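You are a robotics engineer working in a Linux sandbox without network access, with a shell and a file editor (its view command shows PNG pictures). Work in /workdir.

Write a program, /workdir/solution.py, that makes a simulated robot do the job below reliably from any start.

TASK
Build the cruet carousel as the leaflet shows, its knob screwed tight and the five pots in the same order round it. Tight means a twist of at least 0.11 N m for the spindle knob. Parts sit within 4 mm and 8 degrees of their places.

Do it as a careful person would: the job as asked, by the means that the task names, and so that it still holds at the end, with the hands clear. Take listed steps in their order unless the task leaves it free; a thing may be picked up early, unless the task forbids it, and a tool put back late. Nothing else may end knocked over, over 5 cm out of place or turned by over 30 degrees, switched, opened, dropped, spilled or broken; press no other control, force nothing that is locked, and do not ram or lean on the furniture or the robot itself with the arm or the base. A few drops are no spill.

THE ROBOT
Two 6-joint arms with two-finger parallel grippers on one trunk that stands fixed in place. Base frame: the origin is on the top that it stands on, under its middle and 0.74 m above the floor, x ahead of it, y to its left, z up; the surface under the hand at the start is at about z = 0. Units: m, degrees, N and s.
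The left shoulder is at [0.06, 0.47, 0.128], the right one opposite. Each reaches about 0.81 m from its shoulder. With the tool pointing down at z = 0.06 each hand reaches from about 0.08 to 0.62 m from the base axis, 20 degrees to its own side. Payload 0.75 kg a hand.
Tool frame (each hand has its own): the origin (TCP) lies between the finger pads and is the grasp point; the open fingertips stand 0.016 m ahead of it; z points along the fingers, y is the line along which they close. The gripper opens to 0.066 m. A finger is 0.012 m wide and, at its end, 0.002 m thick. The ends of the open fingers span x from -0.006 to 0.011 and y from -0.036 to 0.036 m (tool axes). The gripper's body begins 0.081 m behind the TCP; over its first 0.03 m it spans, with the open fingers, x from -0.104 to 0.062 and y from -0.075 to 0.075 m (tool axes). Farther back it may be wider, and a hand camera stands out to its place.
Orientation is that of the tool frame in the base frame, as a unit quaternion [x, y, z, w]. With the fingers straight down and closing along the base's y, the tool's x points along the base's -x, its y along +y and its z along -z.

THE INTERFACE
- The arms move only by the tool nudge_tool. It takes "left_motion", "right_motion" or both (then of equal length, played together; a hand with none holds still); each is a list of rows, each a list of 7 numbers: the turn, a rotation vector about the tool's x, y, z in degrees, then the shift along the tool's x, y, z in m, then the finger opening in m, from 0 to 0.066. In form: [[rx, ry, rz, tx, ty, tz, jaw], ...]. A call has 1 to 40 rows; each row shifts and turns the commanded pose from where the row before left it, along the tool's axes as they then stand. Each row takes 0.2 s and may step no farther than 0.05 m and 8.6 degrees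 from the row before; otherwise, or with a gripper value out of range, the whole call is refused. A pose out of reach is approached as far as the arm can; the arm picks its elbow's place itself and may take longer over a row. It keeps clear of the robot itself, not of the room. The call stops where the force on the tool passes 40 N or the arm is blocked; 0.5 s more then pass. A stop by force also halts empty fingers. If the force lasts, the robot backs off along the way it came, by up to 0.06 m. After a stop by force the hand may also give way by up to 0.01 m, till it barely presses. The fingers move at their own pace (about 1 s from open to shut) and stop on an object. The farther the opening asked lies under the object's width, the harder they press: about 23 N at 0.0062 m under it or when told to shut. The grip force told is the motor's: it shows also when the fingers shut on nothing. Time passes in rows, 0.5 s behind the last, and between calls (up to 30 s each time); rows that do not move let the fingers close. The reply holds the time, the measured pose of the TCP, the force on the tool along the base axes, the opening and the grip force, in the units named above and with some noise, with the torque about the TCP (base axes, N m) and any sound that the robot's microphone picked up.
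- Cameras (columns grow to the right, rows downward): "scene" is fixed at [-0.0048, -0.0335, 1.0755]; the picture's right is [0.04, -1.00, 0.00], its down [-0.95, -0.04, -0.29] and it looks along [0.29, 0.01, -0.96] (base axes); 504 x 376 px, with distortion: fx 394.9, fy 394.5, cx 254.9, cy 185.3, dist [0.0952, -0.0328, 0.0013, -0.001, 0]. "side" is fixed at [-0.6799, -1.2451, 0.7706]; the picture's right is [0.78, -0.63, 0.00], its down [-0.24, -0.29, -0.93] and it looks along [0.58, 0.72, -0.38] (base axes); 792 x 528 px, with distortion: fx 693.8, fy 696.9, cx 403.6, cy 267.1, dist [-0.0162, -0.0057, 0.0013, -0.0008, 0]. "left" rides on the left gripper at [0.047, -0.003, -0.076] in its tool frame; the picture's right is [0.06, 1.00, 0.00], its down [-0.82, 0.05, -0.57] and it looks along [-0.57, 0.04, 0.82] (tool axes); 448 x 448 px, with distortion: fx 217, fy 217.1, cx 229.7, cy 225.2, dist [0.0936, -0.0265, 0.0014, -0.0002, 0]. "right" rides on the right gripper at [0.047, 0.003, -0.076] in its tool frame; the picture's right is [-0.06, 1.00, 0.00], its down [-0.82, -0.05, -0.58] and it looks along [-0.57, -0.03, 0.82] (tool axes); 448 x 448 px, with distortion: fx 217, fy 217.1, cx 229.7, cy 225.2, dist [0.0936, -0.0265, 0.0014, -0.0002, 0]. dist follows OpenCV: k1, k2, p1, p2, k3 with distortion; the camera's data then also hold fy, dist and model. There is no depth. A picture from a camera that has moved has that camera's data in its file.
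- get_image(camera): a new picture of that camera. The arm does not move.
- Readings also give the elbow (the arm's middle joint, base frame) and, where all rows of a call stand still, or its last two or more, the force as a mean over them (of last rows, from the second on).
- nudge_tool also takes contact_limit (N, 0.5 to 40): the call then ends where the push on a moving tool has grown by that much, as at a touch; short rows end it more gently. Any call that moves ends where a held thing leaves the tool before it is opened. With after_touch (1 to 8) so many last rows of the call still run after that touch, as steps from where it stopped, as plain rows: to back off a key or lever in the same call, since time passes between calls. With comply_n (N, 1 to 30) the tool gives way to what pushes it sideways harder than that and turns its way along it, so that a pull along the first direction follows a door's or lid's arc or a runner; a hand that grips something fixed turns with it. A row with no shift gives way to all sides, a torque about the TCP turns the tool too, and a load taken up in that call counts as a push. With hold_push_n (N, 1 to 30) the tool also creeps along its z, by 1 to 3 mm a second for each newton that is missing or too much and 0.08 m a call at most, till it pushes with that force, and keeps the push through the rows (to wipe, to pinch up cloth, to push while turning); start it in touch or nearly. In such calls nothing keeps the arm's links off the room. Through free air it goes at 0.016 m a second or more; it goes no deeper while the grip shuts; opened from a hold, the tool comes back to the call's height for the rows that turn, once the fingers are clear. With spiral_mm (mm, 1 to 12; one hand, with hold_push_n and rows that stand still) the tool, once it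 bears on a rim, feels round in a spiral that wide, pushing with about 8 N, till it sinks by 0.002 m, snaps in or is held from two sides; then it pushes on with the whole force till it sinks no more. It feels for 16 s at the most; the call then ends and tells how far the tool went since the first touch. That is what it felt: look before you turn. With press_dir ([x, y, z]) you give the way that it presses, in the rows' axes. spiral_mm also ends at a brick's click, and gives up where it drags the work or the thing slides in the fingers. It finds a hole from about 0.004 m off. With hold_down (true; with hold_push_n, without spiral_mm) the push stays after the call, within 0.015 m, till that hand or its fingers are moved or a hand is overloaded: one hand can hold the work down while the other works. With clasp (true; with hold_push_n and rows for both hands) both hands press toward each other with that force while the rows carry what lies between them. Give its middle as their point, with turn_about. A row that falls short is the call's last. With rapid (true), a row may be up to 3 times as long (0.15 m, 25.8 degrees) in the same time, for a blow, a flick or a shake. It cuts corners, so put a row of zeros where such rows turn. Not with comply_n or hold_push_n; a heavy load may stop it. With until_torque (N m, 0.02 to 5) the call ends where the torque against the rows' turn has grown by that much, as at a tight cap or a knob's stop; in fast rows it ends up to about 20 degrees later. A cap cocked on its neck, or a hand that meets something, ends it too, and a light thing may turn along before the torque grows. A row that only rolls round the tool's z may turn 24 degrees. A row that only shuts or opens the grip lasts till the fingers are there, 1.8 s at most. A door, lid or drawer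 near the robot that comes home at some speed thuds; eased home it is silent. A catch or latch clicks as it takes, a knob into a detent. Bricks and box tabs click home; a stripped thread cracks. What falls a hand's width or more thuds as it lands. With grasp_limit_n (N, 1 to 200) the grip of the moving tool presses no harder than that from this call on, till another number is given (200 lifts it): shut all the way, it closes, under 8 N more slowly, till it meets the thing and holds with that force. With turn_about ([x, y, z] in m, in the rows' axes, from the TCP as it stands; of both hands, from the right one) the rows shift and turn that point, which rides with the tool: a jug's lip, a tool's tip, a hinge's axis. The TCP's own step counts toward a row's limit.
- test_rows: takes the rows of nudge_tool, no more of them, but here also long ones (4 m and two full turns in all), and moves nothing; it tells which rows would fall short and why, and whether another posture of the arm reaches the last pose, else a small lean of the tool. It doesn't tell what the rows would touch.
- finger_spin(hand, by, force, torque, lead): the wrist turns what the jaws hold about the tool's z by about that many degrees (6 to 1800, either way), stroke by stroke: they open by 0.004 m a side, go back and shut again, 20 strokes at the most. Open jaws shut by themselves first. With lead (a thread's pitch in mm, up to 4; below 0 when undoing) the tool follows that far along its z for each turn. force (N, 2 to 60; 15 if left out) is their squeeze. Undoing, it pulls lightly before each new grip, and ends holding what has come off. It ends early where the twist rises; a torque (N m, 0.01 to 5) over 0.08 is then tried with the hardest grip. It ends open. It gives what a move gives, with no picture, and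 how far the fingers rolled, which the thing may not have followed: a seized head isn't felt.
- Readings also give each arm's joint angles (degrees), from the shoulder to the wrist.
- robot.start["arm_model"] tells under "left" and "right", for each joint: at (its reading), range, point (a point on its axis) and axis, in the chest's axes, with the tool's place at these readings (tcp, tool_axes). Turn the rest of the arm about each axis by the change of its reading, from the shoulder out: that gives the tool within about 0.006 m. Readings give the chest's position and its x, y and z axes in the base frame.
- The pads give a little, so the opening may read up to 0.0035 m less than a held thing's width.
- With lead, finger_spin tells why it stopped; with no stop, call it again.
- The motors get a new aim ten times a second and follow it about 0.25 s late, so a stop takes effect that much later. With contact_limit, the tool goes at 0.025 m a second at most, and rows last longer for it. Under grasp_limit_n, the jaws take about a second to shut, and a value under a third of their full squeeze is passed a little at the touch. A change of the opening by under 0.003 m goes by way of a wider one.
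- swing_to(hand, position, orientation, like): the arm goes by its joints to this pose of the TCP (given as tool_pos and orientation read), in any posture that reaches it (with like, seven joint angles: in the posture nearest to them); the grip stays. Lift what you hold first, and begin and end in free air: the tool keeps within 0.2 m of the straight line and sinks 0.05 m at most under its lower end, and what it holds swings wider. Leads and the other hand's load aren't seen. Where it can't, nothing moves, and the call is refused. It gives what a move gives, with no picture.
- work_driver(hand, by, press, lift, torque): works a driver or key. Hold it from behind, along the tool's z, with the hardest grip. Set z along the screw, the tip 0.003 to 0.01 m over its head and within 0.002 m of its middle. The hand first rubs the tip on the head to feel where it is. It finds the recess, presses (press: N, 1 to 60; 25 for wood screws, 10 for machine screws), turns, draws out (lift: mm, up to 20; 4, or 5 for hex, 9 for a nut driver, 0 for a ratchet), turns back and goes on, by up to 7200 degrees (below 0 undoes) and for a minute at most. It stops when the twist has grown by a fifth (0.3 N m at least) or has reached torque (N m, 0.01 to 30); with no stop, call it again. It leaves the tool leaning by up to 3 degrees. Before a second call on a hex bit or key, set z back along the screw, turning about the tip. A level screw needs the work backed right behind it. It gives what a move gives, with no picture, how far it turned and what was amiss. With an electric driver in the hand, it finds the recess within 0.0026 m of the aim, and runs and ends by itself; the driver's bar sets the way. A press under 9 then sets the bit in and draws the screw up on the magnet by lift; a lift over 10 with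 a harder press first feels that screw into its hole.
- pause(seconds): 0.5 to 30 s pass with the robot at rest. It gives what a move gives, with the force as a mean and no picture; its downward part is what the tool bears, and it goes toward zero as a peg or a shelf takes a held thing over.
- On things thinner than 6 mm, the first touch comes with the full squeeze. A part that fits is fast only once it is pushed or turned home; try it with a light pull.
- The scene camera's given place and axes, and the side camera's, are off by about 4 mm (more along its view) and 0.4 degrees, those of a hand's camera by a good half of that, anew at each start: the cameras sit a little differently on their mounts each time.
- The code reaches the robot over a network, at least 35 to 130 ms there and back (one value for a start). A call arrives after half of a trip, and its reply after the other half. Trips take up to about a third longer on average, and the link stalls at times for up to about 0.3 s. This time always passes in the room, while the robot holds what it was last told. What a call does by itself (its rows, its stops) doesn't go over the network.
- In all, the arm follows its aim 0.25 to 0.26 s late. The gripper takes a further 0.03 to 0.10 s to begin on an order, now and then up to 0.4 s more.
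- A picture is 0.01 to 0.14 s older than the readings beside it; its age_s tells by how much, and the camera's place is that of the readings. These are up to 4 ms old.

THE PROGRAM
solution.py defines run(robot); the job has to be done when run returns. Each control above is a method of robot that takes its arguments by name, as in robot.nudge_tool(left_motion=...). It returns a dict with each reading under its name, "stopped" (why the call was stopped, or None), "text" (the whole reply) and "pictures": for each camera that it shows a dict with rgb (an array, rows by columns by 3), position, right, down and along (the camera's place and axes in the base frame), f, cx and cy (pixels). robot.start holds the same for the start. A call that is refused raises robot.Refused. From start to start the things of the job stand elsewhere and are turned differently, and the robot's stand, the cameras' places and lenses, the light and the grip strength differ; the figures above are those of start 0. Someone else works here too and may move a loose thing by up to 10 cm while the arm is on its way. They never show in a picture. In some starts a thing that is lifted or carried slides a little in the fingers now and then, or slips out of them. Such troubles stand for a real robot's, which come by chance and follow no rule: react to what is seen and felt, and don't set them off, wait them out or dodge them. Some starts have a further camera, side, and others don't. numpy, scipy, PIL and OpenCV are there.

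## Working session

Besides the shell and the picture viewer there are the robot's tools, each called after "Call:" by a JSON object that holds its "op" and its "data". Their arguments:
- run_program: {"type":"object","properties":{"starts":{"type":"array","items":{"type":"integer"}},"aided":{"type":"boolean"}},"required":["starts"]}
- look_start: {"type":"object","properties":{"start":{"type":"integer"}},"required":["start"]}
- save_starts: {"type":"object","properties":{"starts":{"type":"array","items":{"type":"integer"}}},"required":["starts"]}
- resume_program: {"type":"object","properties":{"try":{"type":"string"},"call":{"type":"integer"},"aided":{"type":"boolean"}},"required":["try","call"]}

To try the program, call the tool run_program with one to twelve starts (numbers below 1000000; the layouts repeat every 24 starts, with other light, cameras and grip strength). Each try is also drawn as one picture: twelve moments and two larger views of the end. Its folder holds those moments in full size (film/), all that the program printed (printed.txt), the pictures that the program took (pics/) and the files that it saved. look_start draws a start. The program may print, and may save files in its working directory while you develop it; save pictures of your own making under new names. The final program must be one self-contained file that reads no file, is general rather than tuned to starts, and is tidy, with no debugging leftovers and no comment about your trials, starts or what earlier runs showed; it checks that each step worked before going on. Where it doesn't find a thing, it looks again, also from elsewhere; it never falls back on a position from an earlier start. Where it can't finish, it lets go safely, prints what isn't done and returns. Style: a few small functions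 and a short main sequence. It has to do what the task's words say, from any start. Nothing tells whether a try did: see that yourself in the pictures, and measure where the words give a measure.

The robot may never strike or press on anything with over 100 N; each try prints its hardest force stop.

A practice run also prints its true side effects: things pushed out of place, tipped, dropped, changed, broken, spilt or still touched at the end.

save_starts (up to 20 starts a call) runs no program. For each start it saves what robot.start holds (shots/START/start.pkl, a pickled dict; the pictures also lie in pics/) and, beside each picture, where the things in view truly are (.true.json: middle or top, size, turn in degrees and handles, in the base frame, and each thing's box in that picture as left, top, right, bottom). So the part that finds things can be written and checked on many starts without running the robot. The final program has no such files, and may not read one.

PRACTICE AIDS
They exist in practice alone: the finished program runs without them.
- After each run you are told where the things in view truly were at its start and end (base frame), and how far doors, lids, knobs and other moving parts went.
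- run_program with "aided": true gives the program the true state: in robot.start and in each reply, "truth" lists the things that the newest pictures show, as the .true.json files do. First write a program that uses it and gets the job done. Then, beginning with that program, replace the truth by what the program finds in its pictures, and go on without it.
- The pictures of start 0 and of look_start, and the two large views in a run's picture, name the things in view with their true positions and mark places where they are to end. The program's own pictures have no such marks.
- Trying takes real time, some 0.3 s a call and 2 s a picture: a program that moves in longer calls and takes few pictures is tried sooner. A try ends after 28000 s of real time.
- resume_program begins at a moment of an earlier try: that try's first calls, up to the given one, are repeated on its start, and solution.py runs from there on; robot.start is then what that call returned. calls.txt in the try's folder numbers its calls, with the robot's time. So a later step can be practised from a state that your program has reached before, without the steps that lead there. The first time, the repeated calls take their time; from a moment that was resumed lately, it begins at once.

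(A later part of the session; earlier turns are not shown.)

```bash
cd /workdir; cat src/h_job.py src/x_log.py
```

```text
# ---------------------------------------------------------------- handling

NEAR = 0.025
THREAD = 5 * MM         # the knob's way down the thread
STROKE = 145 * DEG      # the wrist turns so far to either side
TIGHT = 0.16            # N m; well over the 0.11 asked for, since the reading is rough


def pick(world, choice):
    arm, grip, thing = choice.arm, choice.grip, choice.thing
    arm.jaw = grip.opening
    travel(world, arm, joints_for(arm.shoulder, choice.pick @ shift(z=-BACK_OFF), stretch=True))
    confirm(world, look(arm), thing)
    picks = turned_poses(thing.kind, thing.pose) @ grip.pose
    changes = difference(picks, choice.pick)
    best = np.argmin(norm(changes[:, :3], axis=1))
    note('pick change', changes[best])
    if norm(changes[best, :3]) > 15 * DEG or norm(changes[best, 3:]) > 0.009:
        raise Failed(f'the {thing.kind} has been moved')
    near = tool_at(arm.shoulder, joints_for(arm.shoulder, picks[best] @ shift(z=-NEAR), stretch=True))
    arm.follow(arm.line(near))
    arm.trim(near, 2.5 * MM)
    arm.follow(arm.line(picks[best]), touching=True)
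    note('pick error', difference(arm.tool, picks[best]))
    if (arm.tool - picks[best])[Z, 3] > 3.5 * MM:       # the fingertips may stand on the table
        arm.follow(arm.line(shift(z=1 * MM) @ arm.tool), touching=True)
    arm.set_jaw(0)
    note('width', arm.width)
    if not -4 * MM < arm.width - grip.width < 2.5 * MM:
        let_go(arm, grip.opening)
        raise Failed(f'the grip on the {thing.kind} did not take')
    in_hand = inv(arm.tool) @ thing.pose
    arm.carry(thing, shift(y=-in_hand[Y, 3]) @ in_hand)


def let_go(arm, opening):
    """Opens the fingers and draws the hand back along them."""
    if arm.held:
        arm.held.pose = arm.tool @ arm.in_hand
    arm.set_jaw(opening)
    arm.carry(None)
    arm.follow(arm.line(arm.tool @ shift(z=-BACK_OFF), 0.02))


def lookout(world, arm, goal):
    """A posture above the goal; if there is room, to one side, so that the held part does not hide its seat."""
    aside = np.array([0] if arm.held.kind == 'platter' else [0.035, 0.018, 0])
    poses = shift(*-np.outer(goal[:2, X], aside), hover_height(arm.held.kind) + 0.016) @ goal
    q = joints_for(arm.shoulder, poses, stretch=True)
    room = world.gaps(arm, q, arm.width, arm.load) - norm(tool_at(arm.shoulder, q) - poses, axis=(1, 2))
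    return q[np.argmax(np.minimum(room, 0.008) + aside / 100)]


def bring_over(world, arm, seats):
    """Lifts the held part, brings it over one of the seats and looks at both. Gives the tool's pose for the seat."""
    thing, goal = arm.held, None
    lift = arm.line(shift(z=0.03) @ arm.tool)
    for _ in range(4):
        planned, grip = goal, Grip(inv(arm.in_hand), arm.width + 2 * MM, WIDE, 0, (0, 3, 6, 9))
        cost, seat, goal = best_put(world, arm, thing, grip, seats, planned)
        if not np.isfinite(cost):
            raise Failed(f'the {thing.kind} does not go to its place as it is held')
        if planned is not None and np.all(np.abs(difference(goal, planned)) < [0.2] * 3 + [0.012] * 3):
            hover = shift(z=hover_height(thing.kind)) @ goal
            arm.follow(arm.line(hover, 0.008))
            note('before trim', difference(arm.tool, hover))
            arm.trim(goal, 1 * MM)
            note('hover error', difference(arm.tool, hover))
            return goal
        travel(world, arm, lookout(world, arm, goal), lift)
        lift, seats = lift[:0], [seat]
        check_hold(world, arm, seat.holder)
    raise Failed(f'the {thing.kind} or its place keeps moving')


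def set_down(world, arm, goal):
    """Lowers the held part; gives by how much it stays too high."""
    arm.follow(arm.line(shift(z=-1 * MM) @ goal, 0.008), touching=True)
    note('put error', difference(arm.tool, goal))
    if (arm.tool - goal)[Z, 3] > 3 * MM:
        arm.follow(arm.line(shift(z=-3 * MM) @ goal, 0.004), touching=True)
        note('put again', difference(arm.tool, goal))
    return (arm.tool - goal)[Z, 3]


def put(world, arm, seats):
    """Takes the held part to one of the seats and lets it go; where it does not go down, it is aimed anew."""
    for allowed in (3.5 * MM, 3.5 * MM, 7 * MM):
        if set_down(world, arm, bring_over(world, arm, seats)) < allowed:
            return release(arm)
    raise Failed(f'the {arm.held.kind} does not go down into its place')


def slide_on(world, arm, seats):
    """Lowers the platter down the spindle; where it hangs, it feels for the bore."""
    goal = bring_over(world, arm, seats)
    arm.follow(arm.line(shift(z=0.044) @ goal, 0.005), touching=True)
    note('touch', difference(arm.tool, goal))
    arm.press(5, spiral_mm=3)
    note('end', difference(arm.tool, goal))
    if (arm.tool - goal)[Z, 3] > 0.012:
        arm.follow(arm.line(shift(z=hover_height('platter')) @ goal, 0.008))
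        raise Lost(world.one('base'))
    release(arm)


def twist_tight(arm, idle):
    """Turns on slowly while the knob resists; True once the twist is high enough."""
    torques = []
    while arm.q[5] < STROKE + 15 * DEG:
        torques.append(arm.roll(2.5 * DEG, 3 * DEG)[arm.side + '_torque'][Z] - idle)
        if len(torques) > 4 and not 0.03 < np.mean(torques[-4:]) < TIGHT:
            break
    note('twist', idle, np.array(torques))
    return len(torques) > 4 and np.mean(torques[-4:]) >= TIGHT


def screw_on(world, arm, seats):
    """Sets the knob on the stud and turns it, stroke by stroke, till it is tight."""
    goal = bring_over(world, arm, seats)
    axis, idle = (goal @ arm.in_hand @ grips_of('knob')[0].pose)[:3, 3], [0.04]
    arm.follow(arm.line(shift(z=THREAD - 3 * MM) @ goal, 0.005), touching=True)
    note('touch', difference(arm.tool, goal))
    if (arm.tool - goal)[Z, 3] > THREAD + 1.5 * MM:
        arm.press(5, spiral_mm=3)
        note('spiral', difference(arm.tool, goal))
    for _ in range(12):
        arm.set_jaw(0.046)
        if not arm.aim_known:
            arm.restore_aim()
            for height in (12 * MM, 2 * MM):
                arm.follow(arm.line(shift(*axis + height * UP) @ rot(Z, heading(arm.tool) + np.pi) @ DOWN), touching=True)
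        arm.roll(-STROKE - arm.q[5], 23 * DEG)
        arm.set_jaw(0)
        if arm.width < 0.023:
            raise Failed('the knob is not on its stud')
        reply = arm.roll(STROKE - arm.q[5], 10 * DEG, until_torque=0.05)
        note('stroke', arm.q[5] / DEG, reply[arm.side + '_torque'][Z], arm.width, (arm.tool[:3, 3] - axis) / MM)
        if not reply['stopped']:
            idle.append(reply[arm.side + '_torque'][Z])
        elif twist_tight(arm, np.median(idle)):
            return release(arm)
    release(arm)
    raise Failed('the knob does not get tight')


def release(arm):
    let_go(arm, min(arm.width + 0.013, WIDE))


def free_hand(world, arm):
    """After trouble: sets aside what the hand still holds, or notes that it has fallen."""
    thing = arm.held
    if thing:
        arm.set_jaw(0)
    if thing and arm.width < min(grip.width for grip in grips_of(thing.kind)) - 7 * MM:
        place = (arm.tool @ arm.in_hand)[:3, 3] * (1, 1, 0)
        arm.carry(None)
        thing.pose = shift(*place + floor_at(world, place) * UP) @ resting_poses(thing.kind)[0][0]
    elif thing:
        back = [Seat(None, thing.pose)] * int(apart(thing.pose, world.one('base').pose) > 0.14)
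        put(world, arm, back if thing.kind == 'platter' else back + free_spots(world, thing))


# ---------------------------------------------------------------- the job

FITTING = {'platter': slide_on, 'knob': screw_on}
SETBACKS = 30           # so much trouble in all ends the work


def seats_for(world, thing):
    """The free seats for a part; the farther from the arm that brings the rollers, the sooner a fork is taken."""
    kind, base, platter, shoulder = thing.kind, world.one('base'), world.one('platter'), shift(*SHOULDER['left'])
    if kind == 'roller':
        seats = [seat for seat in fork_seats(base)
                 if not any(other is not thing and apart(other.pose, seat.pose) < 0.03 for other in world.all('roller'))]
        if not seats:
            raise Failed('no fork is free')
        farthest = max(apart(seat.pose, shoulder) for seat in seats)
        return [replace(seat, cost=40 * (farthest - apart(seat.pose, shoulder))) for seat in seats]
    if kind in POTS:
        return [Seat(platter, rot(Z, -around(5)[POTS.index(kind)]) @ first_ring(world).local)]
    holder, height = {'platter': (base, PLATTER_HEIGHT), 'knob': (platter, SHOULDER_HEIGHT - PLATTER_HEIGHT),
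                      'lid': (world.fitted('chilli'), LID_HEIGHT)}[kind]
    return [Seat(holder, shift(z=height * MM))]


def first_ring(world):
    """The vinegar's ring. The cruets come first, so they get the rings farthest from the arm that brings the pots."""
    rings = ring_seats(world.one('platter'))
    for k, kind in enumerate(POTS):
        if world.fitted(kind):
            return Seat(None, rot(Z, around(5)[k]) @ world.fitted(kind).seat.local)
    reach = np.array([apart(ring.pose, shift(*SHOULDER['left'])) for ring in rings])
    return rings[np.argmax(reach + np.roll(reach, -1))]


def next_part(world, kind):
    """The loose part of that kind to work on: one that lies on the base, else one that is surely there."""
    if not world.loose(kind):
        search_for(world, kind)
    return min(world.loose(kind), key=lambda thing: (
        thing.troubles, apart(thing.pose, world.one('base').pose) > 0.1, -min(thing.sightings, 2), thing.pose[Y, 3]))


def advance(world, thing):
    """Makes one move toward fitting the part: to its seat, to a better place, or of what is in its way."""
    if thing.troubles:
        confirm(world, look_at(world, world.nearest_arm(thing.middle), thing.middle, 0.24), thing)
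    rough = next_move(world, thing, seats_for(world, thing))
    if thing.kind == 'platter':
        check_seats(world, rough.arm, [roller for roller in world.all('roller') if roller.fitted])
    near = joints_for(rough.arm.shoulder, rough.pick)
    confirm(world, look_at(world, rough.arm, rough.thing.middle, 0.26 if thing.kind == 'platter' else 0.19, near), rough.thing)
    seats = seats_for(world, thing)
    choice = next_move(world, thing, seats)
    note('choice', choice.thing.kind, choice.arm.side, choice.cost, choice.grip.width, np.arccos(-choice.pick[Z, Z]) / DEG, choice.seat in seats)
    if (choice.arm, choice.thing) != (rough.arm, rough.thing):
        return
    pick(world, choice)
    if choice.seat not in seats:
        return put(world, choice.arm, [choice.seat])
    FITTING.get(thing.kind, put)(world, choice.arm, [choice.seat])
    thing.seat, thing.pose = choice.seat, choice.seat.pose
    check_seats(world, choice.arm, [thing])
    if not world.wanted(thing.kind):
        world.things = [other for other in world.things if other not in world.loose(thing.kind)]


STEPS = 'roller', 'platter', 'knob', 'vinegar', 'soy', 'pepper', 'salt', 'chilli', 'lid'


def assemble(world):
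    """Works on the first step that is not done, till a last look shows that all are."""
    setbacks, lost = 0, None
    for _ in range(100):
        to_do, thing = [kind for kind in STEPS if world.wanted(kind)], None
        checkpoint(world, '%d_%s' % (Spy.calls, (to_do + ['end'])[0]))
        try:
            for arm in world.arms:
                free_hand(world, arm)
            if lost:
                refind(world, lost)
                lost = None
            if not to_do:
                return check_seats(world, world.arms[0], [world.fitted(kind) for kind in STEPS[2:] if kind != 'chilli'])
            thing = next_part(world, to_do[0])
            advance(world, thing)
        except Failed as trouble:
            note('TROUBLE', trouble)
            setbacks, lost = setbacks + 1, getattr(trouble, 'thing', lost)
            if thing:
                thing.troubles += 1
            if setbacks > SETBACKS:
                raise
    raise Failed('the work does not get on')


def stand_clear(world):
    """Lowers and lets go what is still held, and parks the hands."""
    for arm in world.arms:
        if arm.held:
            arm.press(3)
            release(arm)
        park(world, arm)


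# ---- development only
import pickle, time, traceback
np.set_printoptions(precision=2, suppress=True, linewidth=200)
LOG = []
def note(*a):
    def f(x):
        if isinstance(x, np.ndarray) and x.shape == (6,): return str(x[:3] / DEG) + str(x[3:] / MM)
        return '%.4g' % x if isinstance(x, float) else str(x)
    print('#%d' % Spy.calls, *map(f, a), file=open('notes.txt', 'a'), flush=True)
class Spy:
    calls = 0
    def __init__(s, robot): s.robot, s.start, s.Refused, s.truth, s.world = robot, robot.start, robot.Refused, robot.start.get('truth'), None
    def __getattr__(s, name):
        def call(**kw):
            r = getattr(s.robot, name)(**kw); Spy.calls += 1
            if 'truth' in r: s.truth = r['truth']
            e = dict(n=Spy.calls, name=name, kw=kw, r=r)
            if s.world:
                e['arms'] = {a.side: dict(read=a.read, aim=a.aim, way=a.way, known=a.aim_known, errors=a.errors.copy(), width=a.width, held=a.held and a.held.kind, in_hand=a.in_hand) for a in s.world.arms}
                e['things'] = [(t.kind, t.pose.copy(), t.fitted) for t in s.world.things]
            LOG.append(e)
            if r.get('stopped'): note('STOPPED', name, r['stopped'])
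            return r
        return call
def save_log(): pickle.dump(LOG, open('log.pkl', 'wb'))
NAMES={'cruet stand base':'base','roller':'roller','cruet platter':'platter','soy cruet':'soy','vinegar cruet':'vinegar','salt shaker':'salt','pepper shaker':'pepper','chilli pot':'chilli','chilli pot lid':'lid','spindle knob':'knob','cruet carousel leaflet':'leaflet','roller tray':'roller tray','platter tray':'platter tray'}
def true_pose(t):
    k=NAMES[t['name']]; c=t['centre']; yaw=np.radians(t['yaw']); h=t['size'][2]
    if k=='roller': return shift(*c)@rot(2,yaw)@rot(1,np.pi/2)
    if k=='leaflet': return shift(c[0],c[1],0)@rot(2,yaw+np.pi/2)@shift(-0.0965,0,0)
    if 'tray' in k or k=='platter': yaw+=np.pi/2
    if t['tilt']>60: return shift(*c)@rot(2,yaw)@rot(0,np.pi/2)@shift(z=-h/2)
    T=shift(*c)@rot(2,yaw)@shift(z=-h/2)
    if k in('soy','vinegar'): T=T@shift(x=-0.001)
    return T
ARM_STATE = ('errors', 'sightings', 'lag', 'lag_doubt', 'way', 'jaw', 'in_hand', 'read', 'width', 'aim', 'aim_known', 'turned_at', 'mount')
def checkpoint(world, name):
    note('checkpoint', name, 'cpu %.0f' % time.process_time())
    index = lambda t: None if t is None else world.things.index(t)
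    pickle.dump(dict(n=Spy.calls, arms=[{k: getattr(a, k) for k in ARM_STATE} for a in world.arms], held=[index(a.held) for a in world.arms],
                     things=[(t.kind, t.pose, t.sightings, t.seat and (index(t.seat.holder), t.seat.local)) for t in world.things], chance=world.chance, corner=world.corner), open('ckpt_%s.pkl' % name, 'wb'))
    if Spy.calls - Spy.saved > 150: save_log(); Spy.saved = Spy.calls
Spy.saved = 0
def restored(robot, path):
    c = pickle.load(open(path, 'rb')); robot = robot and Spy(robot); Spy.calls = c['n']
    world = World.__new__(World); world.robot = robot; world.chance = c['chance']; world.corner = c['corner']; world.arms = []
    if robot: robot.world = world
    world.things = [Thing(k, p, None, n) for k, p, n, _ in c['things']]
    for t, (_, _, _, s) in zip(world.things, c['things']): t.seat = s and Seat(world.things[s[0]], s[1])
    for side, state, held in zip(SHOULDER, c['arms'], c['held']):
        a = Arm.__new__(Arm); a.robot, a.side = robot, side; vars(a).update(state); a.held = None if held is None else world.things[held]; world.arms.append(a)
    return world
```

```bash
cd /workdir; cat src/d_plan.py
```

```text
# ---------------------------------------------------------------- planning

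TALLEST = 0.105         # no loose thing stands higher
JOINT_PACE = np.array([0.5, 0.5, 0.35, 0.2, 0.25, 0.12])       # rough tool travel for a radian of each joint


@dataclass(eq=False)
class Seat:
    """A place for a part, in the frame of the thing that holds it (None: the table)."""
    holder: Thing
    local: np.ndarray
    cost: float = 0.0

    @property
    def pose(self):
        return self.holder.pose @ self.local if self.holder else self.local


@dataclass(eq=False)
class Choice:
    """One way to take a part to a seat; pick is the tool's pose at the part."""
    thing: Thing
    arm: Arm
    grip: Grip
    pick: np.ndarray
    seat: Seat
    cost: float


class World:
    """The arms and the things, as last seen."""

    def __init__(self, robot):
        self.robot, self.things = robot, []
        self.arms = [Arm(robot, side) for side in SHOULDER]
        self.corner = np.array([0.71, 0.555])       # of the table, far left; till it is seen, the nearest it can be
        self.chance = np.random.default_rng(0)

    @property
    def stand(self):
        """The robot's fixed parts, which lie off their places by as much as the scene camera errs."""
        return placed(shift(*np.mean([arm.errors[14:16] for arm in self.arms], 0) * (0.7, 0.95)), list(POLE) + MOUNTS)

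    def all(self, *kinds):
        return [thing for thing in self.things if thing.kind in kinds]

    def one(self, kind):
        if not self.all(kind):
            raise Failed(f'the {kind} was not found')
        return self.all(kind)[0]

    def loose(self, *kinds):
        return [thing for thing in self.all(*kinds) if not thing.fitted and all(thing is not arm.held for arm in self.arms)]

    def fitted(self, kind):
        return next((thing for thing in self.all(kind) if thing.fitted), None)

    @property
    def holders(self):
        """The base and the loose platter, or the platter alone once it covers the base."""
        return [self.fitted('platter')] if self.fitted('platter') else [self.one('base'), self.one('platter')]

    def wanted(self, kind):
        """How many parts of that kind are still to be fitted."""
        return (6 if kind == 'roller' else 1) - sum(thing.fitted for thing in self.all(kind))

    def missing(self, kinds):
        return [kind for kind in kinds if len(self.loose(kind)) < self.wanted(kind)]

    def record(self, seen):
        """Notes a sighting, as a new thing or as one known near there."""
        for thing in self.loose(seen.kind):
            if norm(thing.middle - seen.middle) < 0.018:
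                thing.pose, thing.sightings = seen.pose, thing.sightings + 1
                return thing
        self.things.insert(0, seen)
        return seen

    def move(self, holder, pose):
        """Gives the thing a new pose; what is fitted to it goes along."""
        change, holder.pose = pose @ inv(holder.pose), pose
        for thing in self.things:
            if thing.fitted and thing.seat.holder is holder:
                self.move(thing, change @ thing.pose)

    def slide(self, holder, pose):
        """As move, but what the thing is fitted to is shifted along."""
        if holder.fitted:
            self.move(holder.seat.holder, shift(*(pose - holder.pose)[:2, 3]) @ holder.seat.holder.pose)
        self.move(holder, pose)

    def nearest_arm(self, place):
        return min(self.arms, key=lambda arm: norm(arm.shoulder - place))

    def other(self, arm):
        return self.arms[arm is self.arms[0]]

    def solids(self, *but):
        """What stands in the way. Walls rise behind the table's far and left edges."""
        held = [arm.held for arm in self.arms]
        far, left = self.corner / MM + 110
        room = [block(4000, 4000, -100, 0), block(200, 4000, 0, 2000, far), block(4000, 200, 0, 2000, 0, left)]
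        return room + self.stand + [solid for thing in self.things
                                    if thing not in but and thing not in held for solid in thing.solids]

    def gaps(self, arm, q, opening, load=np.zeros((0, 3)), but=()):
        """The arm's clearance in each posture; far below 0 for those out of reach."""
        gap, good = np.full(len(q), -1.0), in_range(q)
        if good.any():
            gap[good] = clearance(*robot_balls(arm.shoulder, q[good], opening, load), self.solids(*but))
        return gap


def strain(q):
    """A cost for postures near the end of a joint's range."""
    slack = np.minimum(q - JOINT_MIN, JOINT_MAX - q) / DEG
    return np.nan_to_num(np.sum(np.clip(1 - slack / 20, 0, 1) ** 2, -1) * 2, nan=np.inf)


def travel_between(a, b):
    return norm((a - b) * JOINT_PACE, axis=-1)


def legs_through(arm, waypoints):
    """Dense joint angles through the waypoints. A held part keeps its axis as level as it is at the ends."""
    legs = [np.linspace(a, b, int(travel_between(a, b) / 0.008) + 2) for a, b in zip(waypoints, waypoints[1:])]
    if arm.held and arm.held.kind != 'roller':
        for i, leg in enumerate(legs):
            tools = tool_at(arm.shoulder, leg)
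            axes = (tools @ arm.in_hand)[:, :3, Z]
            if min(axes[0, Z], axes[-1, Z]) > 0.95:
                wanted = np.linspace(axes[0], axes[-1], len(leg))
                wrists = moved(tools @ shift(z=-HAND), np.c_[turn_between(axes, wanted), np.zeros((len(leg), 3))])
                legs[i] = joints_for(arm.shoulder, wrists @ shift(z=HAND))
    return legs


def is_clear(world, arm, legs, margin):
    """Whether the way keeps the margin and passes over all that may stand unseen; both may shrink toward its ends."""
    path = np.vstack(legs)
    steps = travel_between(path[1:], path[:-1])
    if not np.all(steps < 0.04):
        return False
    centres, radii = robot_balls(arm.shoulder, path, max(arm.width, arm.jaw), arm.load)
    tools, lowest = tool_at(arm.shoulder, path), (centres[..., Z] - radii).min(1)
    if np.any(lowest < np.minimum(np.minimum(*(lowest[i] + apart(tools, tools[i]) - 0.025 for i in (0, -1))), TALLEST)):
        return False
    gap = clearance(centres, radii, world.solids())
    run = np.r_[0, np.cumsum(steps)]
    needed = np.minimum(min(gap[0], 0.01) + 0.15 * run, min(gap[-1], 0.01) + 0.15 * (run[-1] - run)) - 1.5 * MM
    return np.all(gap >= np.minimum(needed, margin))


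def ways_between(world, arm, start, goal):
    """Waypoints to try: none, then ever higher ones over both ends, then random detours."""
    def raised(q, height, outward):
        step = height * np.r_[outward * np.cos(q[0]), outward * np.sin(q[0]), 1]
        return joints_for(arm.shoulder, shift(*step) @ tool_at(arm.shoulder, q), stretch=True)

    heights, chance = (0, 0.03, 0.06, 0.1, 0.15, 0.22), world.chance
    for pair, outward in product(sorted(product(heights, heights), key=sum), (0, 0.8)):
        yield [raised(q, height, outward) for q, height in zip((start, goal), pair) if height]
    for _ in range(120):
        a, b = (raised(q, chance.uniform(0.02, 0.18), chance.uniform(-0.6, 1.1)) for q in (start, goal))
        via = a + (b - a) * chance.uniform(0.2, 0.8) + chance.normal(size=6) * (15, 12, 15, 0, 0, 0) * DEG
        via[4] += np.sum((a + b)[[1, 2, 4]]) / 2 - np.sum(via[[1, 2, 4]])
        if arm.held and in_range(via):
            pose = tool_at(arm.shoulder, via)
            axes = (tool_at(arm.shoulder, np.array([via, b])) @ arm.in_hand)[:, :3, Z]
            via = joints_for(arm.shoulder, moved(pose, np.r_[turn_between(*axes) * (axes[1, Z] > 0.95), 0, 0, 0]), True)
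        yield [a, via, b]


def route(world, arm, start, goal):
    """The legs of a free way from one posture to another."""
    for margin in (0.02, 0.01):
        for way in ways_between(world, arm, start, goal):
            if not np.isnan(way).any():
                legs = legs_through(arm, [start] + way + [goal])
                if is_clear(world, arm, legs, margin):
                    return legs
    raise Failed(f'no free way for the {arm.side} arm')


def paced(shoulder, leg, stride):
    """Picks from a dense leg one posture for each row, so that the tool starts and stops gently."""
    tools = tool_at(shoulder, leg)
    change = difference(tools[1:], tools[:-1])
    run = np.r_[0, np.cumsum(np.maximum(norm(change[:, 3:], axis=1), norm(change[:, :3], axis=1) * stride / (7.5 * DEG)))]
    count = int(np.ceil(run[-1] / stride)) + 1
    strides = np.minimum(1, 0.5 * np.minimum(np.arange(count) + 1, count - np.arange(count)))
    stops = np.cumsum(strides) / strides.sum() * run[-1]
    return np.stack([np.interp(stops, run, angles) for angles in leg.T], 1)


def travel(world, arm, goal, lead_in=np.zeros((0, 6))):
    """Takes the arm to the goal posture by a free way, after the given first rows."""
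    legs = route(world, arm, lead_in[-1] if len(lead_in) else arm.q, goal)
    if not len(lead_in):
        arm.restore_aim()
    stride = 0.03 if arm.held and arm.held.kind != 'roller' else 0.042
    arm.follow(np.vstack([lead_in] + [paced(arm.shoulder, leg, stride) for leg in legs]))


def park(world, arm):
    if travel_between(arm.q, PARKED) > 0.1:
        travel(world, arm, PARKED)


def viewpoint(world, arm, target, range_, near):
    """The free posture nearest to the given one from which the hand's camera has the target in plain view."""
    target = np.asarray(target, float)
    bearing = np.arctan2(*(target - arm.shoulder)[[Y, X]])
    lean, roll, far = map(np.array, zip(*product(np.arange(-30, 61, 10), np.arange(-150, 151, 15), (1, 1.15, 1.4))))
    sight = arm.mount[:3, 3] + range_ * far[:, None] * (-np.sin(8 * DEG), 0, np.cos(8 * DEG))
    tools = shift(*target) @ rot(Z, bearing) @ rot(Y, -lean * DEG) @ DOWN @ rot(Z, roll * DEG) @ shift(*-sight.T)
    q = joints_for(arm.shoulder, tools)
    cost = travel_between(q, near) * 10 + strain(q) + np.abs(lean) / 60 + 3 * (far - 1)
    cost += 80 * np.clip(TALLEST + 0.015 - tools[:, Z, 3], 0, None)
    best = np.argsort(cost)[:120]
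    best = best[world.gaps(arm, q[best], WIDE) > 0.02]
    if not len(best):
        raise Failed(f'the {arm.side} arm has no view of the place')
    return q[best[0]]


# ---------------------------------------------------------------- choosing a grip

HOVER = {'roller': 0.023, 'platter': 0.068, 'knob': 0.015, 'lid': 0.016}
BACK_OFF = 0.055
AWKWARD = 12            # a cost above which other ways are tried


def hover_height(kind):
    return HOVER.get(kind, 0.018)


def turned_poses(kind, pose):
    """All poses in which the round part looks the same."""
    poses = pose @ rot(Z, around(48 if kind == 'roller' else 24))
    return np.vstack([poses, poses @ DOWN]) if kind == 'roller' else poses


def stand_costs(world, arm, thing, grip, tools, opening, but):
    """What it costs to have the tool at these poses, to lift it from there and to back off from there."""
    cost, good = np.full(len(tools), np.inf), np.flatnonzero(tools[:, Z, Z] < -0.5)
    q = joints_for(arm.shoulder, tools[good])
    above = joints_for(arm.shoulder, shift(z=hover_height(thing.kind)) @ tools[good])
    good, q, above = (a[in_range(q) & in_range(above)] for a in (good, q, above))
    gap = np.minimum(world.gaps(arm, q, opening, but=but), world.gaps(arm, above, grip.width, but=but))
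    for back in (0.3, 0.6, 1):
        behind = joints_for(arm.shoulder, tools[good] @ shift(z=-back * BACK_OFF), stretch=True)
        gap = np.minimum(gap, world.gaps(arm, behind, opening, but=but))
    lean = np.arccos(np.clip(-tools[good, Z, Z], -1, 1))
    tight = np.where(gap > 0.5 * MM, 12 * np.exp(-gap / (2 * MM)) + np.exp(-gap / (8 * MM)), np.inf)
    cost[good] = tight + strain(q) + strain(above) + (lean / (25 * DEG)) ** 2 + 0.2 * np.abs(q[:, 5])
    return cost


def best_put(world, arm, thing, grip, seats, near=None):
    """The cheapest way to hold the gripped thing in one of the seats, or just above: cost, seat and the tool's pose."""
    ends = np.array([turned_poses(thing.kind, seat.pose) for seat in seats])
    tools = ends.reshape(-1, 4, 4) @ grip.pose
    outward = (ends - world.one('base').pose)[..., :2, 3].reshape(-1, 2)
    camera_outside = np.sum(tools[:, :2, X] * outward, 1).clip(-0.07, 0.07) / 0.07
    cost = np.repeat([seat.cost for seat in seats], ends.shape[1]) + camera_outside
    if near is not None:
        cost += np.minimum(norm(difference(tools, near)[:, :3], axis=1) / (5 * DEG), 4)
    but, best = [thing] + [world.one('base')] * (thing.kind == 'platter'), (np.inf, seats[0], tools[0])
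    for drop in grip.drops:
        if best[0] > cost.min() + 3 + drop:
            raised = shift(z=drop * MM) @ tools
            total = cost + drop + stand_costs(world, arm, thing, grip, raised, grip.width + 0.008, but)
            i = np.argmin(total)
            best = min(best, (total[i], seats[i // ends.shape[1]], raised[i]), key=lambda entry: entry[0])
    return best


def choices(world, thing, seats, arms=None):
    """Ways to take the thing to one of the seats, the best first."""
    found, poses = [], turned_poses(thing.kind, thing.pose)
    for arm, grip in product(arms or world.arms, grips_of(thing.kind)):
        picks = poses @ grip.pose
        costs = stand_costs(world, arm, thing, grip, picks, grip.opening, [thing])
        if np.isfinite(costs).any():
            costs += thing.troubles * world.chance.uniform(0, 1.5, len(costs))
            cost, seat, _ = best_put(world, arm, thing, grip, seats)
            if np.isfinite(cost):
                found.append(Choice(thing, arm, grip, picks[np.argmin(costs)], seat, grip.cost + costs.min() + cost))
    return sorted(found, key=lambda choice: choice.cost)


def free_spots(world, thing, count=4):
    """Seats on the bare table, near its middle and well away from everything else."""
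    hub = world.one('base').pose[:3, 3]
    spots = np.array([(x, y, 0.012) for x in np.arange(0.07, 0.52, 0.02) for y in np.arange(-0.2, 0.46, 0.02)])
    room = np.min([distance(solid, spots) for solid in world.solids(thing)[1:]], 0)
    cost = 20 * np.abs(spots[:, Y]) + 8 * spots[:, X] + 100 * np.clip(0.075 - room, 0, None)
    cost[(room < 0.035) | (norm(spots - hub, axis=1) < 0.145)] = np.inf
    seats = []
    while len(seats) < count and np.isfinite(cost).any():
        spot = spots[np.argmin(cost)]
        seats.append(Seat(None, shift(*spot[:2]), cost.min() / 2))
        cost[norm(spots - spot, axis=1) < 0.06] = np.inf
    if thing.kind == 'roller':
        lying = shift(z=12 * MM) @ rot(Z, around(6) / 2) @ rot(Y, np.pi / 2)
        return [Seat(None, seat.local @ pose, seat.cost) for seat in seats for pose in lying]
    return seats


def by_relay(world, thing, seats):
    """The best first leg of a way that sets the thing down on the table and grips it anew; its cost is that of both."""
    start, found = thing.pose, []
    for spot in free_spots(world, thing, 2 if thing.kind == 'roller' else 4):
        for first in choices(world, thing, [spot])[:1]:
            thing.pose = spot.pose
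            for second in choices(world, thing, seats)[:1]:
                first.cost += second.cost
                found.append(first)
            thing.pose = start
    return sorted(found, key=lambda choice: choice.cost)


def ways_for(world, thing, seats):
    """Ways to the seats, the best first: straight there or, if that is awkward, by way of the table."""
    found = choices(world, thing, seats)
    if not found or found[0].cost - found[0].seat.cost > AWKWARD:
        found = sorted(found + by_relay(world, thing, seats), key=lambda choice: choice.cost)
    return found


def next_move(world, thing, seats):
    """The move that brings the thing nearer to its seat; it may be that of a loose neighbour which is in the way."""
    found = ways_for(world, thing, seats)
    if not found or found[0].cost - found[0].seat.cost > AWKWARD:
        everything = world.things
        loose = [other for other in world.all(*GRIPS) if not other.fitted and other is not thing]
        world.things = [other for other in everything if other not in loose]
        freed = ways_for(world, thing, seats)
        world.things = everything
        if freed and (not found or freed[0].cost < found[0].cost - 6):
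            arm, stands = freed[0].arm, freed[0].pick @ shift(z=-BACK_OFF * np.linspace(0, 1, 4))
            balls = robot_balls(arm.shoulder, joints_for(arm.shoulder, stands, stretch=True), freed[0].grip.opening)
            gap, other = min(((clearance(*balls, other.solids).min(), other) for other in loose), key=lambda pair: pair[0])
            if gap < 4 * MM:
                found = choices(world, other, free_spots(world, other))[:1] + found
    if not found:
        raise Failed(f'no grip on the {thing.kind} is free')
    return found[0]


def fork_seats(base):
    seat = shift(FORK_RADIUS * MM, 0, AXLE_HEIGHT * MM) @ rot(Y, np.pi / 2)
    return [Seat(base, rot(Z, angle) @ seat) for angle in around(6)]


def ring_seats(platter):
    """The five rings, clockwise from above."""
    return [Seat(platter, rot(Z, -angle) @ shift(RING_RADIUS * MM, 0, 6 * MM)) for angle in around(5)]
```

```bash
cd /workdir; cat src/e_see.py
```

```text
# ---------------------------------------------------------------- outlines in pictures (sizes in mm)

def lathe(*profile, count=40, x=0, y=0):
    """Corner points of a convex turned piece; the profile holds pairs of radius and height."""
    a = around(count)
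    return np.vstack([np.stack([x + r * np.cos(a), y + r * np.sin(a), z + 0 * a], 1) for r, z in profile]) * MM


def prism(x0, x1, *section):
    return np.array([(x, y, z) for x in (x0, x1) for y, z in section]) * MM


def fork(x, foot, block_top, top):
    """A post with two prongs, as three convex pieces."""
    return [prism(x - 2.7, x + 2.7, (-7.3, foot), (7.3, foot), (7.3, block_top), (-7.3, block_top))] + [
        prism(x - 2.7, x + 2.7, (3.9 * s, block_top), (7.3 * s, block_top), (7.3 * s, top), (5.6 * s, top),
              (3.9 * s, top - 4.5)) for s in (-1, 1)]


@dataclass(eq=False)
class Layer:
    """Convex pieces whose joint outline shows as a fall (sign 1) or a rise (sign -1) of a cue toward the outside."""
    pieces: list
    cue: str
    sign: int = 1
    step: float = 2.5

    def contour(self, view, pose):
        """Points on the outline and its tangents there, in the thing's frame."""
        points, tangents, owners, hulls = [], [], [], []
        for k, piece in enumerate(self.pieces):
            flat = (view.rays(apply(pose, piece)) * view.picture['f']).astype(np.float32)
            ring = cv2.convexHull(flat, returnPoints=False).ravel()
            hulls.append(flat[ring])
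            sides = np.roll(piece[ring], -1, 0) - piece[ring]
            run = np.r_[0, np.cumsum(norm(np.roll(flat[ring], -1, 0) - flat[ring], axis=1))]
            at = np.interp(np.arange(self.step / 2, run[-1], self.step), run, np.arange(len(run)))
            i = np.minimum(at.astype(int), len(ring) - 1)
            points.append(piece[ring][i] + sides[i] * (at - i)[:, None])
            tangents.append(sides[i])
            owners.append(np.full(len(i), k))
        points, tangents, owners = map(np.concatenate, (points, tangents, owners))
        outside = view.rays(apply(pose, points)) * view.picture['f'] + 1.5 * view.normals(pose, points, tangents)
        keep = np.ones(len(points), bool)
        for k, hull in enumerate(hulls):
            near = np.flatnonzero(np.all((outside > hull.min(0)) & (outside < hull.max(0)), 1) & (owners != k))
            sides, offsets = np.roll(hull, -1, 0) - hull, outside[near, None] - hull
            keep[near[np.all(sides[:, 0] * offsets[..., 1] >= sides[:, 1] * offsets[..., 0], 1)]] = False
        return points[keep], tangents[keep]


class Turned:
    """A turned part, given by the corners (radius, height, whether it shows as a rim) of its profile from the foot up."""
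    cue, sign = 'any', 1

    def __init__(self, *corners):
        corners = np.array(corners, float)
        self.profile, self.rims = corners[:, :2] * MM, corners[corners[:, 2] > 0, :2] * MM
        closed = np.vstack([(-9, corners[0, 1]), corners[:, :2], (-9, corners[-1, 1])])
        section = cv2.fillPoly(np.zeros((560, 160), np.uint8), [np.round((closed + (0, 20)) * 4).astype(np.int32)], 1)
        self.section = cv2.erode(section, np.ones((5, 5)))

    def contour(self, view, pose):
        """Points on the visible rims and flanks and their tangents, in the part's frame."""
        eye = (inv(pose) @ view.pose)[:3, 3]
        step = 2 * norm(eye) / view.picture['f']
        lines = [np.array([r + 0 * a, a, z + 0 * a, 0 * a, 1 + 0 * a, 0 * a])
                 for r, z in self.rims for a in [around(max(6, int(2 * np.pi * r / step)))]]
        for (r, z), (dr, dz) in zip(self.profile, np.diff(self.profile, axis=0)):
            offset, span = r * dz + dr * (eye[Z] - z), dz * norm(eye[:2])
            if dz > 0 and abs(offset) < span:
                count = int(np.hypot(dr, dz) * norm(eye[:2]) / norm(eye) / step)
                t = (np.arange(count) + 0.5) / max(count, 1)
                for a in np.arctan2(eye[Y], eye[X]) + np.arccos(offset / span) * np.array([-1, 1]):
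                    lines.append(np.array([r + t * dr, a + 0 * t, z + t * dz, dr + 0 * t, 0 * t, dz + 0 * t]))
        r, a, z, dr, da, dz = np.hstack(lines)
        points = np.stack([r * np.cos(a), r * np.sin(a), z], 1)
        tangents = np.stack([dr * np.cos(a) - r * da * np.sin(a), dr * np.sin(a) + r * da * np.cos(a), dz], 1)
        toward = (eye - points) / norm(eye - points, axis=1, keepdims=True)
        x, y, z = np.moveaxis(points + np.geomspace(1, 90, 24)[:, None, None] * MM * toward, -1, 0) / MM
        hidden = sample(self.section, np.stack([np.hypot(x, y), z + 20], -1) * 4, order=0).any(0)
        return points[~hidden], tangents[~hidden]


CRUET_SHAPE = Turned((22.7, 0.5, 1), (22.9, 51, 1), (12, 68, 0), (12, 76, 0), (13.5, 76, 0), (13.4, 84, 1), (10, 86, 0))
SHAKER_SHAPE = Turned((22.7, 0.5, 1), (22.9, 49.5, 1), (19.6, 55, 1), (19.3, 61.5, 1), (12, 63.5, 0), (0, 64, 0))
SHAPES = {
    'vinegar': CRUET_SHAPE, 'soy': CRUET_SHAPE, 'salt': SHAKER_SHAPE, 'pepper': SHAKER_SHAPE,
    'chilli': Turned((22.7, 0.5, 1), (23, 46, 1), (20, 46, 1), (20, 4, 0)),
    'lid': Turned((19, 0, 0), (19, 5, 0), (23.5, 5, 1), (23.4, 8, 1), (5, 13, 0), (5, 18, 0), (7.3, 20, 0), (7.3, 26, 1)),
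    'knob': Turned((10.7, 0, 1), (10.7, 14, 0), (14.8, 15, 1), (14.8, 26, 1), (12.6, 28, 1)),
    'roller': Turned((2.4, -14.8, 1), (2.4, -6, 0), (11.2, -5.8, 1), (12, -4.5, 0),
                     (12, 4.5, 0), (11.2, 5.8, 1), (2.4, 6, 0), (2.4, 14.8, 1)),
}
RING_PLACES = RING_RADIUS * np.c_[np.cos(around(5)), np.sin(around(5))]
FORKS = Layer([apply(rot(Z, a), piece) for a in around(6) for x in (64.3, 84.4) for piece in fork(x, 17.6, 29.2, 39.15)],
              'brass', step=2)
DISC = Layer([lathe((100, 0), (100, 15.3), (97.7, 17.6), count=120)], 'green', step=4)
SPINDLE = Layer([lathe((5.85, 17.6), (5.85, 92), count=16), lathe((2.8, 92), (2.8, 102), count=16)], 'any', step=3)
PLATE = Layer([lathe((110, 0), (110, 6), count=120)], 'wood', step=4)
RINGS = Layer([lathe((27.7, 12), x=x, y=y) for x, y in RING_PLACES], 'light', step=3)
RING_HOLES = Layer([lathe((25.2, 12), x=x, y=y) for x, y in RING_PLACES], 'light', -1, step=3)
PLATTER = [PLATE, RINGS, RING_HOLES]
FINGER_HULL = np.array([(x, y, z) for z, thick, xs in [(17, 3, (1, 11)), (0, 10, (-7, 13)), (-20, 18, (-18, 16)),
                                                       (-45, 24, (-29, 27))] for x in xs for y in (-1, thick)]) * MM


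def camera_pose(picture):
    pose = shift(*picture['position'])
    pose[:3, :3] = Rotation.from_matrix(np.c_[picture['right'], picture['down'], picture['along']]).as_matrix()
    return pose


class View:
    """A picture with the camera's pose and a mask of the pixels that nothing known hides."""

    def __init__(self, picture, pose):
        self.picture, self.pose = picture, pose
        self.rgb = cv2.GaussianBlur(picture['rgb'].astype(np.float32), (0, 0), 0.6)
        self.free = np.pad(np.ones(np.subtract(self.rgb.shape[:2], 2), np.uint8), 1)

    def copy(self):
        twin = copy(self)
        twin.free = self.free.copy()
        return twin

    def rays(self, points):
        local = (points - self.pose[:3, 3]) @ self.pose[:3, :3]
        return np.clip(local[..., :2] / np.maximum(local[..., 2:], 0.005), -3, 3)

    def pixels(self, points):
        x, y = np.moveaxis(self.rays(points), -1, 0)
        p = self.picture
        k1, k2, p1, p2, k3 = p.get('dist', np.zeros(5))
        r2 = np.minimum(x * x + y * y, 2.2)
        scale = 1 + r2 * (k1 + r2 * (k2 + r2 * k3))
        return np.stack([p['f'] * (x * scale + 2 * p1 * x * y + p2 * (r2 + 2 * x * x)) + p['cx'],
                         p.get('fy', p['f']) * (y * scale + p1 * (r2 + 2 * y * y) + 2 * p2 * x * y) + p['cy']], -1)

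    def normals(self, pose, points, tangents):
        along = self.pixels(apply(pose, points + 1e-3 * tangents)) - self.pixels(apply(pose, points))
        return along[:, ::-1] * (1, -1) / (norm(along, axis=1, keepdims=True) + 1e-12)

    def hide(self, points, margin=2):
        """Masks the pixels of a convex body."""
        hull = cv2.convexHull(np.round(self.pixels(points)).astype(np.int32))
        cv2.fillConvexPoly(self.free, hull, 0)
        cv2.polylines(self.free, [hull], True, 0, 2 * margin + 1)

    def hide_solids(self, solids, margin=1):
        for solid in solids:
            self.hide(corners(solid), margin)

    def hide_balls(self, centres, radii):
        depths = (centres - self.pose[:3, 3]) @ self.pose[:3, Z]
        for pixel, size in zip(self.pixels(centres)[depths > 0.1], (radii / depths)[depths > 0.1]):
            cv2.circle(self.free, tuple(pixel.astype(int).tolist()), int(size * self.picture['f']) + 3, 0, -1)

    def shows(self, pixels):
        return sample(self.free, pixels, order=0, mode='constant') > 0

    def share_of(self, thing):
        """How much of a small part's outline is in view and near enough to be made out."""
        points, _ = SHAPES[thing.kind].contour(self, thing.pose)
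        return self.shows(self.pixels(apply(thing.pose, points))).mean() * (norm(thing.middle - self.pose[:3, 3]) < 0.45)

    def disproves(self, thing):
        """Whether the part's place is in plain view from close above and shows nothing like it."""
        sight = self.pose[:3, 3] - thing.middle
        return (norm(sight) < 0.3 and sight[Z] > 0.8 * norm(sight) and self.share_of(thing) > 0.9
                and search(self, SHAPES[thing.kind], thing.pose[None], 0.008)[0] < 0.25)

    @cached_property
    def cues(self):
        r, g, b = np.moveaxis(self.rgb, -1, 0)
        total = r + g + b + 30
        return {'any': np.log(self.rgb + 20), 'brass': 3 * (r - b) / total, 'green': 8 * (g - r) / total,
                'teal': np.minimum(4 * (g - r) / total, 0.2) - np.log(g + 20) / 2,
                'light': np.log(g + 20), 'blue': np.log(b + 20), 'wood': 5 * (r - 2 * g + b) / total}

    @cached_property
    def grain(self):
        """For each pixel the doubled direction of its edge as a complex number, up to 1 in size for a clear edge."""
        smooth = cv2.GaussianBlur(self.cues['any'], (0, 0), 0.6)
        slope = np.gradient(smooth, axis=1) + 1j * np.gradient(smooth, axis=0)
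        return np.complex64(np.sum(slope ** 2, -1) / (np.sum(np.abs(slope) ** 2, -1) + GRAIN ** 2))


GRAIN = 0.035


def sample(image, pixels, order=1, mode='nearest'):
    return map_coordinates(image, [pixels[..., 1], pixels[..., 0]], order=order, mode=mode)


def outline(view, layer, pose):
    """The visible points of the layer's outline in the thing's frame, their pixels and the normals there."""
    points, tangents = layer.contour(view, pose)
    pixels, normals = view.pixels(apply(pose, points)), view.normals(pose, points, tangents)
    keep = view.shows(pixels - 2 * normals) & view.shows(pixels + 2 * normals)
    return points[keep], pixels[keep], normals[keep]


def edges(view, layer, pose, reach):
    """For each outline point the strongest edge within reach pixels along its normal."""
    points, pixels, normals = outline(view, layer, pose)
    span = np.arange(-reach - 1.5, reach + 1.51, 0.5)
    probes = pixels[:, None] + span[:, None] * normals[:, None]
    cue = view.cues[layer.cue if reach > 2 or layer.cue == 'light' else 'any']
    slopes = np.array([gaussian_filter1d(sample(plane, probes), 1.5, axis=1, order=1)
                       for plane in np.moveaxis(np.atleast_3d(cue), -1, 0)])
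    strength = (norm(slopes, axis=0) if cue.ndim == 3 else -layer.sign * slopes[0]) * view.shows(probes)
    i = np.argmax((strength * np.exp(-0.35 * (span / reach) ** 2))[:, 3:-3], 1) + 3
    a, b, c = (strength[np.arange(len(i)), i + d] for d in (-1, 0, 1))
    offsets = span[i] + 0.5 * np.clip(0.5 * (a - c) / np.minimum(a - 2 * b + c, -1e-9), -1, 1)
    return points, pixels + normals * offsets[:, None], normals, np.clip((b - 0.01) / 0.06, 0, 1)


@dataclass
class Fit:
    pose: np.ndarray
    support: float          # the share of the visible outline that lies on an edge
    count: int              # how many outline points were visible
    information: np.ndarray

    @property
    def good(self):
        return self.support > 0.5 and self.count > 40


def fit(view, layers, prior, doubt, reaches, start=None, axes=np.eye(3)):
    """Moves the layers' outline onto the picture's edges; doubt is that of the prior's turn and shift along the axes."""
    frame = np.kron(np.eye(2), axes)
    stiffness = frame @ np.diag(np.asarray(doubt) ** -2.0) @ frame.T
    pose, trials = prior if start is None else start, np.vstack([np.zeros(6), 1e-5 * np.eye(6)])
    for reach in reaches:
        points, found, normals, weights = map(np.concatenate, zip(*(edges(view, layer, pose, reach) for layer in layers)))
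        for _ in range(4):
            misses = np.sum((view.pixels(apply(moved(pose, trials), points)) - found) * normals, -1)
            slope, miss = (misses[1:] - misses[0]) / 1e-5, misses[0]
            scale = max(0.6, reach / 4)
            weighted = slope * weights / (1 + (miss / scale) ** 2) / (2 * scale) ** 2
            information = weighted @ slope.T
            pose = moved(pose, -np.linalg.solve(information + stiffness,
                                                weighted @ miss + stiffness @ difference(pose, prior)))
    support = np.sum((np.abs(miss) < 1) & (weights > 0.15)) / max(len(miss), 1)
    return Fit(pose, support, len(miss), information)


def best_fit(view, layers, prior, doubt, reaches, starts):
    """The fit from the first start, unless another does clearly better."""
    fits = [fit(view, layers, prior, doubt, reaches, start) for start in starts]
    return max(fits, key=lambda found: found.support + 0.04 * (found is fits[0]))


def search(view, shape, poses, reach, axes=np.eye(3)[:2]):
    """Shifts each pose along the two axes by up to reach. Gives the one whose outline runs best with the picture's edges."""
    stride = 1.5 * norm((poses[0] - view.pose)[:3, 3]) / view.picture['f']
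    span = np.arange(-int(reach / stride), int(reach / stride) + 1) * stride
    shifts = np.array([pair for pair in product(span, span) if np.hypot(*pair) <= reach])
    best = -1, poses[0]
    for pose in poses:
        points, tangents = shape.contour(view, pose)
        pixels = view.pixels(apply(pose, points) + np.vstack([np.zeros(3), axes * MM])[:, None])
        pixels = pixels[0] + np.tensordot(shifts / MM, pixels[1:] - pixels[0], 1)
        u, v = np.moveaxis(np.clip(pixels + 0.5, 0, np.subtract(view.free.shape[::-1], 1)).astype(int), -1, 0)
        shown = view.free[v, u]
        agreement = (view.grain[v, u] * shown @ (view.normals(pose, points, tangents) @ (1, -1j)) ** 2).real
        score = agreement / np.maximum(shown.sum(1), 0.85 * len(points))
        best = max(best, (score.max(), shift(*shifts[np.argmax(score)] @ axes) @ pose), key=lambda pair: pair[0])
    return best


def agreement(view, shape, pose):
    return search(view, shape, pose[None], 0)[0]


def best_of(view, poses, cue, inside, outside):
    """Of the poses, the one at which the cue is highest on the inside points and lowest on the outside points."""
    means = []
    for points in (inside, outside):
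        pixels = view.pixels(apply(poses, points))
        shown = view.shows(pixels)
        means.append((np.sum(sample(cue, pixels) * shown, 1), shown.sum(1)))
    (high, n), (low, m) = means
    score = (high / np.maximum(n, 1) - low / np.maximum(m, 1)) * np.sqrt(np.minimum(n / len(inside), m / len(outside)))
    return poses[np.argmax(score)], score.max()


def grid_about(pose, half, step):
    span = np.arange(-half, half + step / 2, step)
    return shift(*np.reshape(np.meshgrid(span, span), (2, -1))) @ pose


def fit_base(view, guess, tilt=0.5 * DEG, height=2 * MM, half=0.012):
    """The base near the guess; its turn is the one nearest to the guess's."""
    unturned, doubt = ([tilt, tilt, turn, 0.05, 0.05, height] for turn in (1e-3, 1))
    pose, _ = best_of(view, grid_about(guess, half, 0.004), view.cues['green'], lathe((92, 17.6)), lathe((108, 4)))
    pose = fit(view, [DISC], guess, unturned, (12, 8, 5), pose).pose
    posts = np.vstack([lathe((r, z), count=6) for r in (64.3, 84.4) for z in (24, 30)])
    on, off = (apply(rot(Z, np.array(turns) * DEG), posts).reshape(-1, 3) for turns in ((-3.5, 0, 3.5), (-10, 10)))
    shiny = cv2.GaussianBlur(view.cues['brass'] + view.cues['light'] / 2, (0, 0), 2)
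    turned, _ = best_of(view, pose @ rot(Z, np.arange(-30, 30) * DEG), shiny, on, off)
    pose = best_fit(view, [DISC, FORKS], guess, doubt, (8, 6, 4, 3), [pose, turned]).pose
    return fit(view, [DISC, FORKS, SPINDLE], guess, doubt, (3, 2, 2), pose)


def fit_platter(view, guess, tilt=0.5 * DEG, height=2 * MM, half=0.012):
    """The platter near the guess; its turn is the one nearest to the guess's."""
    unturned, doubt = ([tilt, tilt, turn, 0.05, 0.05, height] for turn in (1e-3, 1))
    pose, _ = best_of(view, grid_about(guess, half, 0.004), view.cues['wood'], lathe((106, 6)), lathe((116, 0)))
    pose = fit(view, [PLATE], guess, unturned, (10, 6), pose).pose
    on, off = (np.vstack([lathe((r, 12), count=24, x=x, y=y) for x, y in RING_PLACES]) for r in (26.5, 20))
    blurred = cv2.GaussianBlur(view.cues['light'], (0, 0), 2)
    turned, _ = best_of(view, pose @ rot(Z, np.arange(-36, 36) * DEG), blurred, on, off)
    return best_fit(view, PLATTER, guess, doubt, (8, 6, 4, 3, 2, 2), [guess, pose, turned])


FITTERS = {'base': fit_base, 'platter': fit_platter}


# ---------------------------------------------------------------- the hands' cameras

def camera_of(side, read, camera, errors):
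    """Where a hand's camera truly is, given the readings and the place that they tell for it."""
    mounted = inv(tool_at(SHOULDER[side], read)) @ camera
    return tool_at(SHOULDER[side] + errors[14:], true_joints(read, errors)) @ moved(mounted, errors[8:14])


def look(arm):
    """A new picture of the hand's camera, with the fingers masked."""
    picture = arm.robot.get_image(camera=arm.side)['pictures'][arm.side]
    view = View(picture, camera_of(arm.side, arm.read, camera_pose(picture), arm.errors))
    opening, margin = (arm.width + 8 * MM, 0) if arm.held else (arm.width, 2)
    for side in (1, -1):
        view.hide(apply(arm.tool, (FINGER_HULL + (0, opening / 2, 0)) * (1, side, 1)), margin)
    return view


def calibrate(arm, base, sightings):
    """Takes on the errors of the arm's readings that explain these sightings of the level base; False if none do."""
    def misses(x):
        pose = base.pose @ rot(Z, x[-1])
        seen = [weight @ difference(camera_of(arm.side, read, camera, x[:-1]) @ relative, pose)
                for read, camera, relative, weight in sightings]
        return np.concatenate(seen + [x / np.r_[ERROR_DOUBT, 1.5 * DEG]])

    solution = least_squares(misses, np.r_[arm.errors, 0], x_scale=0.01)
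    note('cal', np.abs(solution.fun[:-len(solution.x)]).max(), np.abs(solution.fun[-len(solution.x):]).max(), solution.x[:11] / DEG, solution.x[11:17] / DEG * 1000 * DEG)
    if np.abs(solution.fun).max() < 4:
        arm.errors, arm.sightings = solution.x[:-1], sightings
    return arm.sightings is sightings
```

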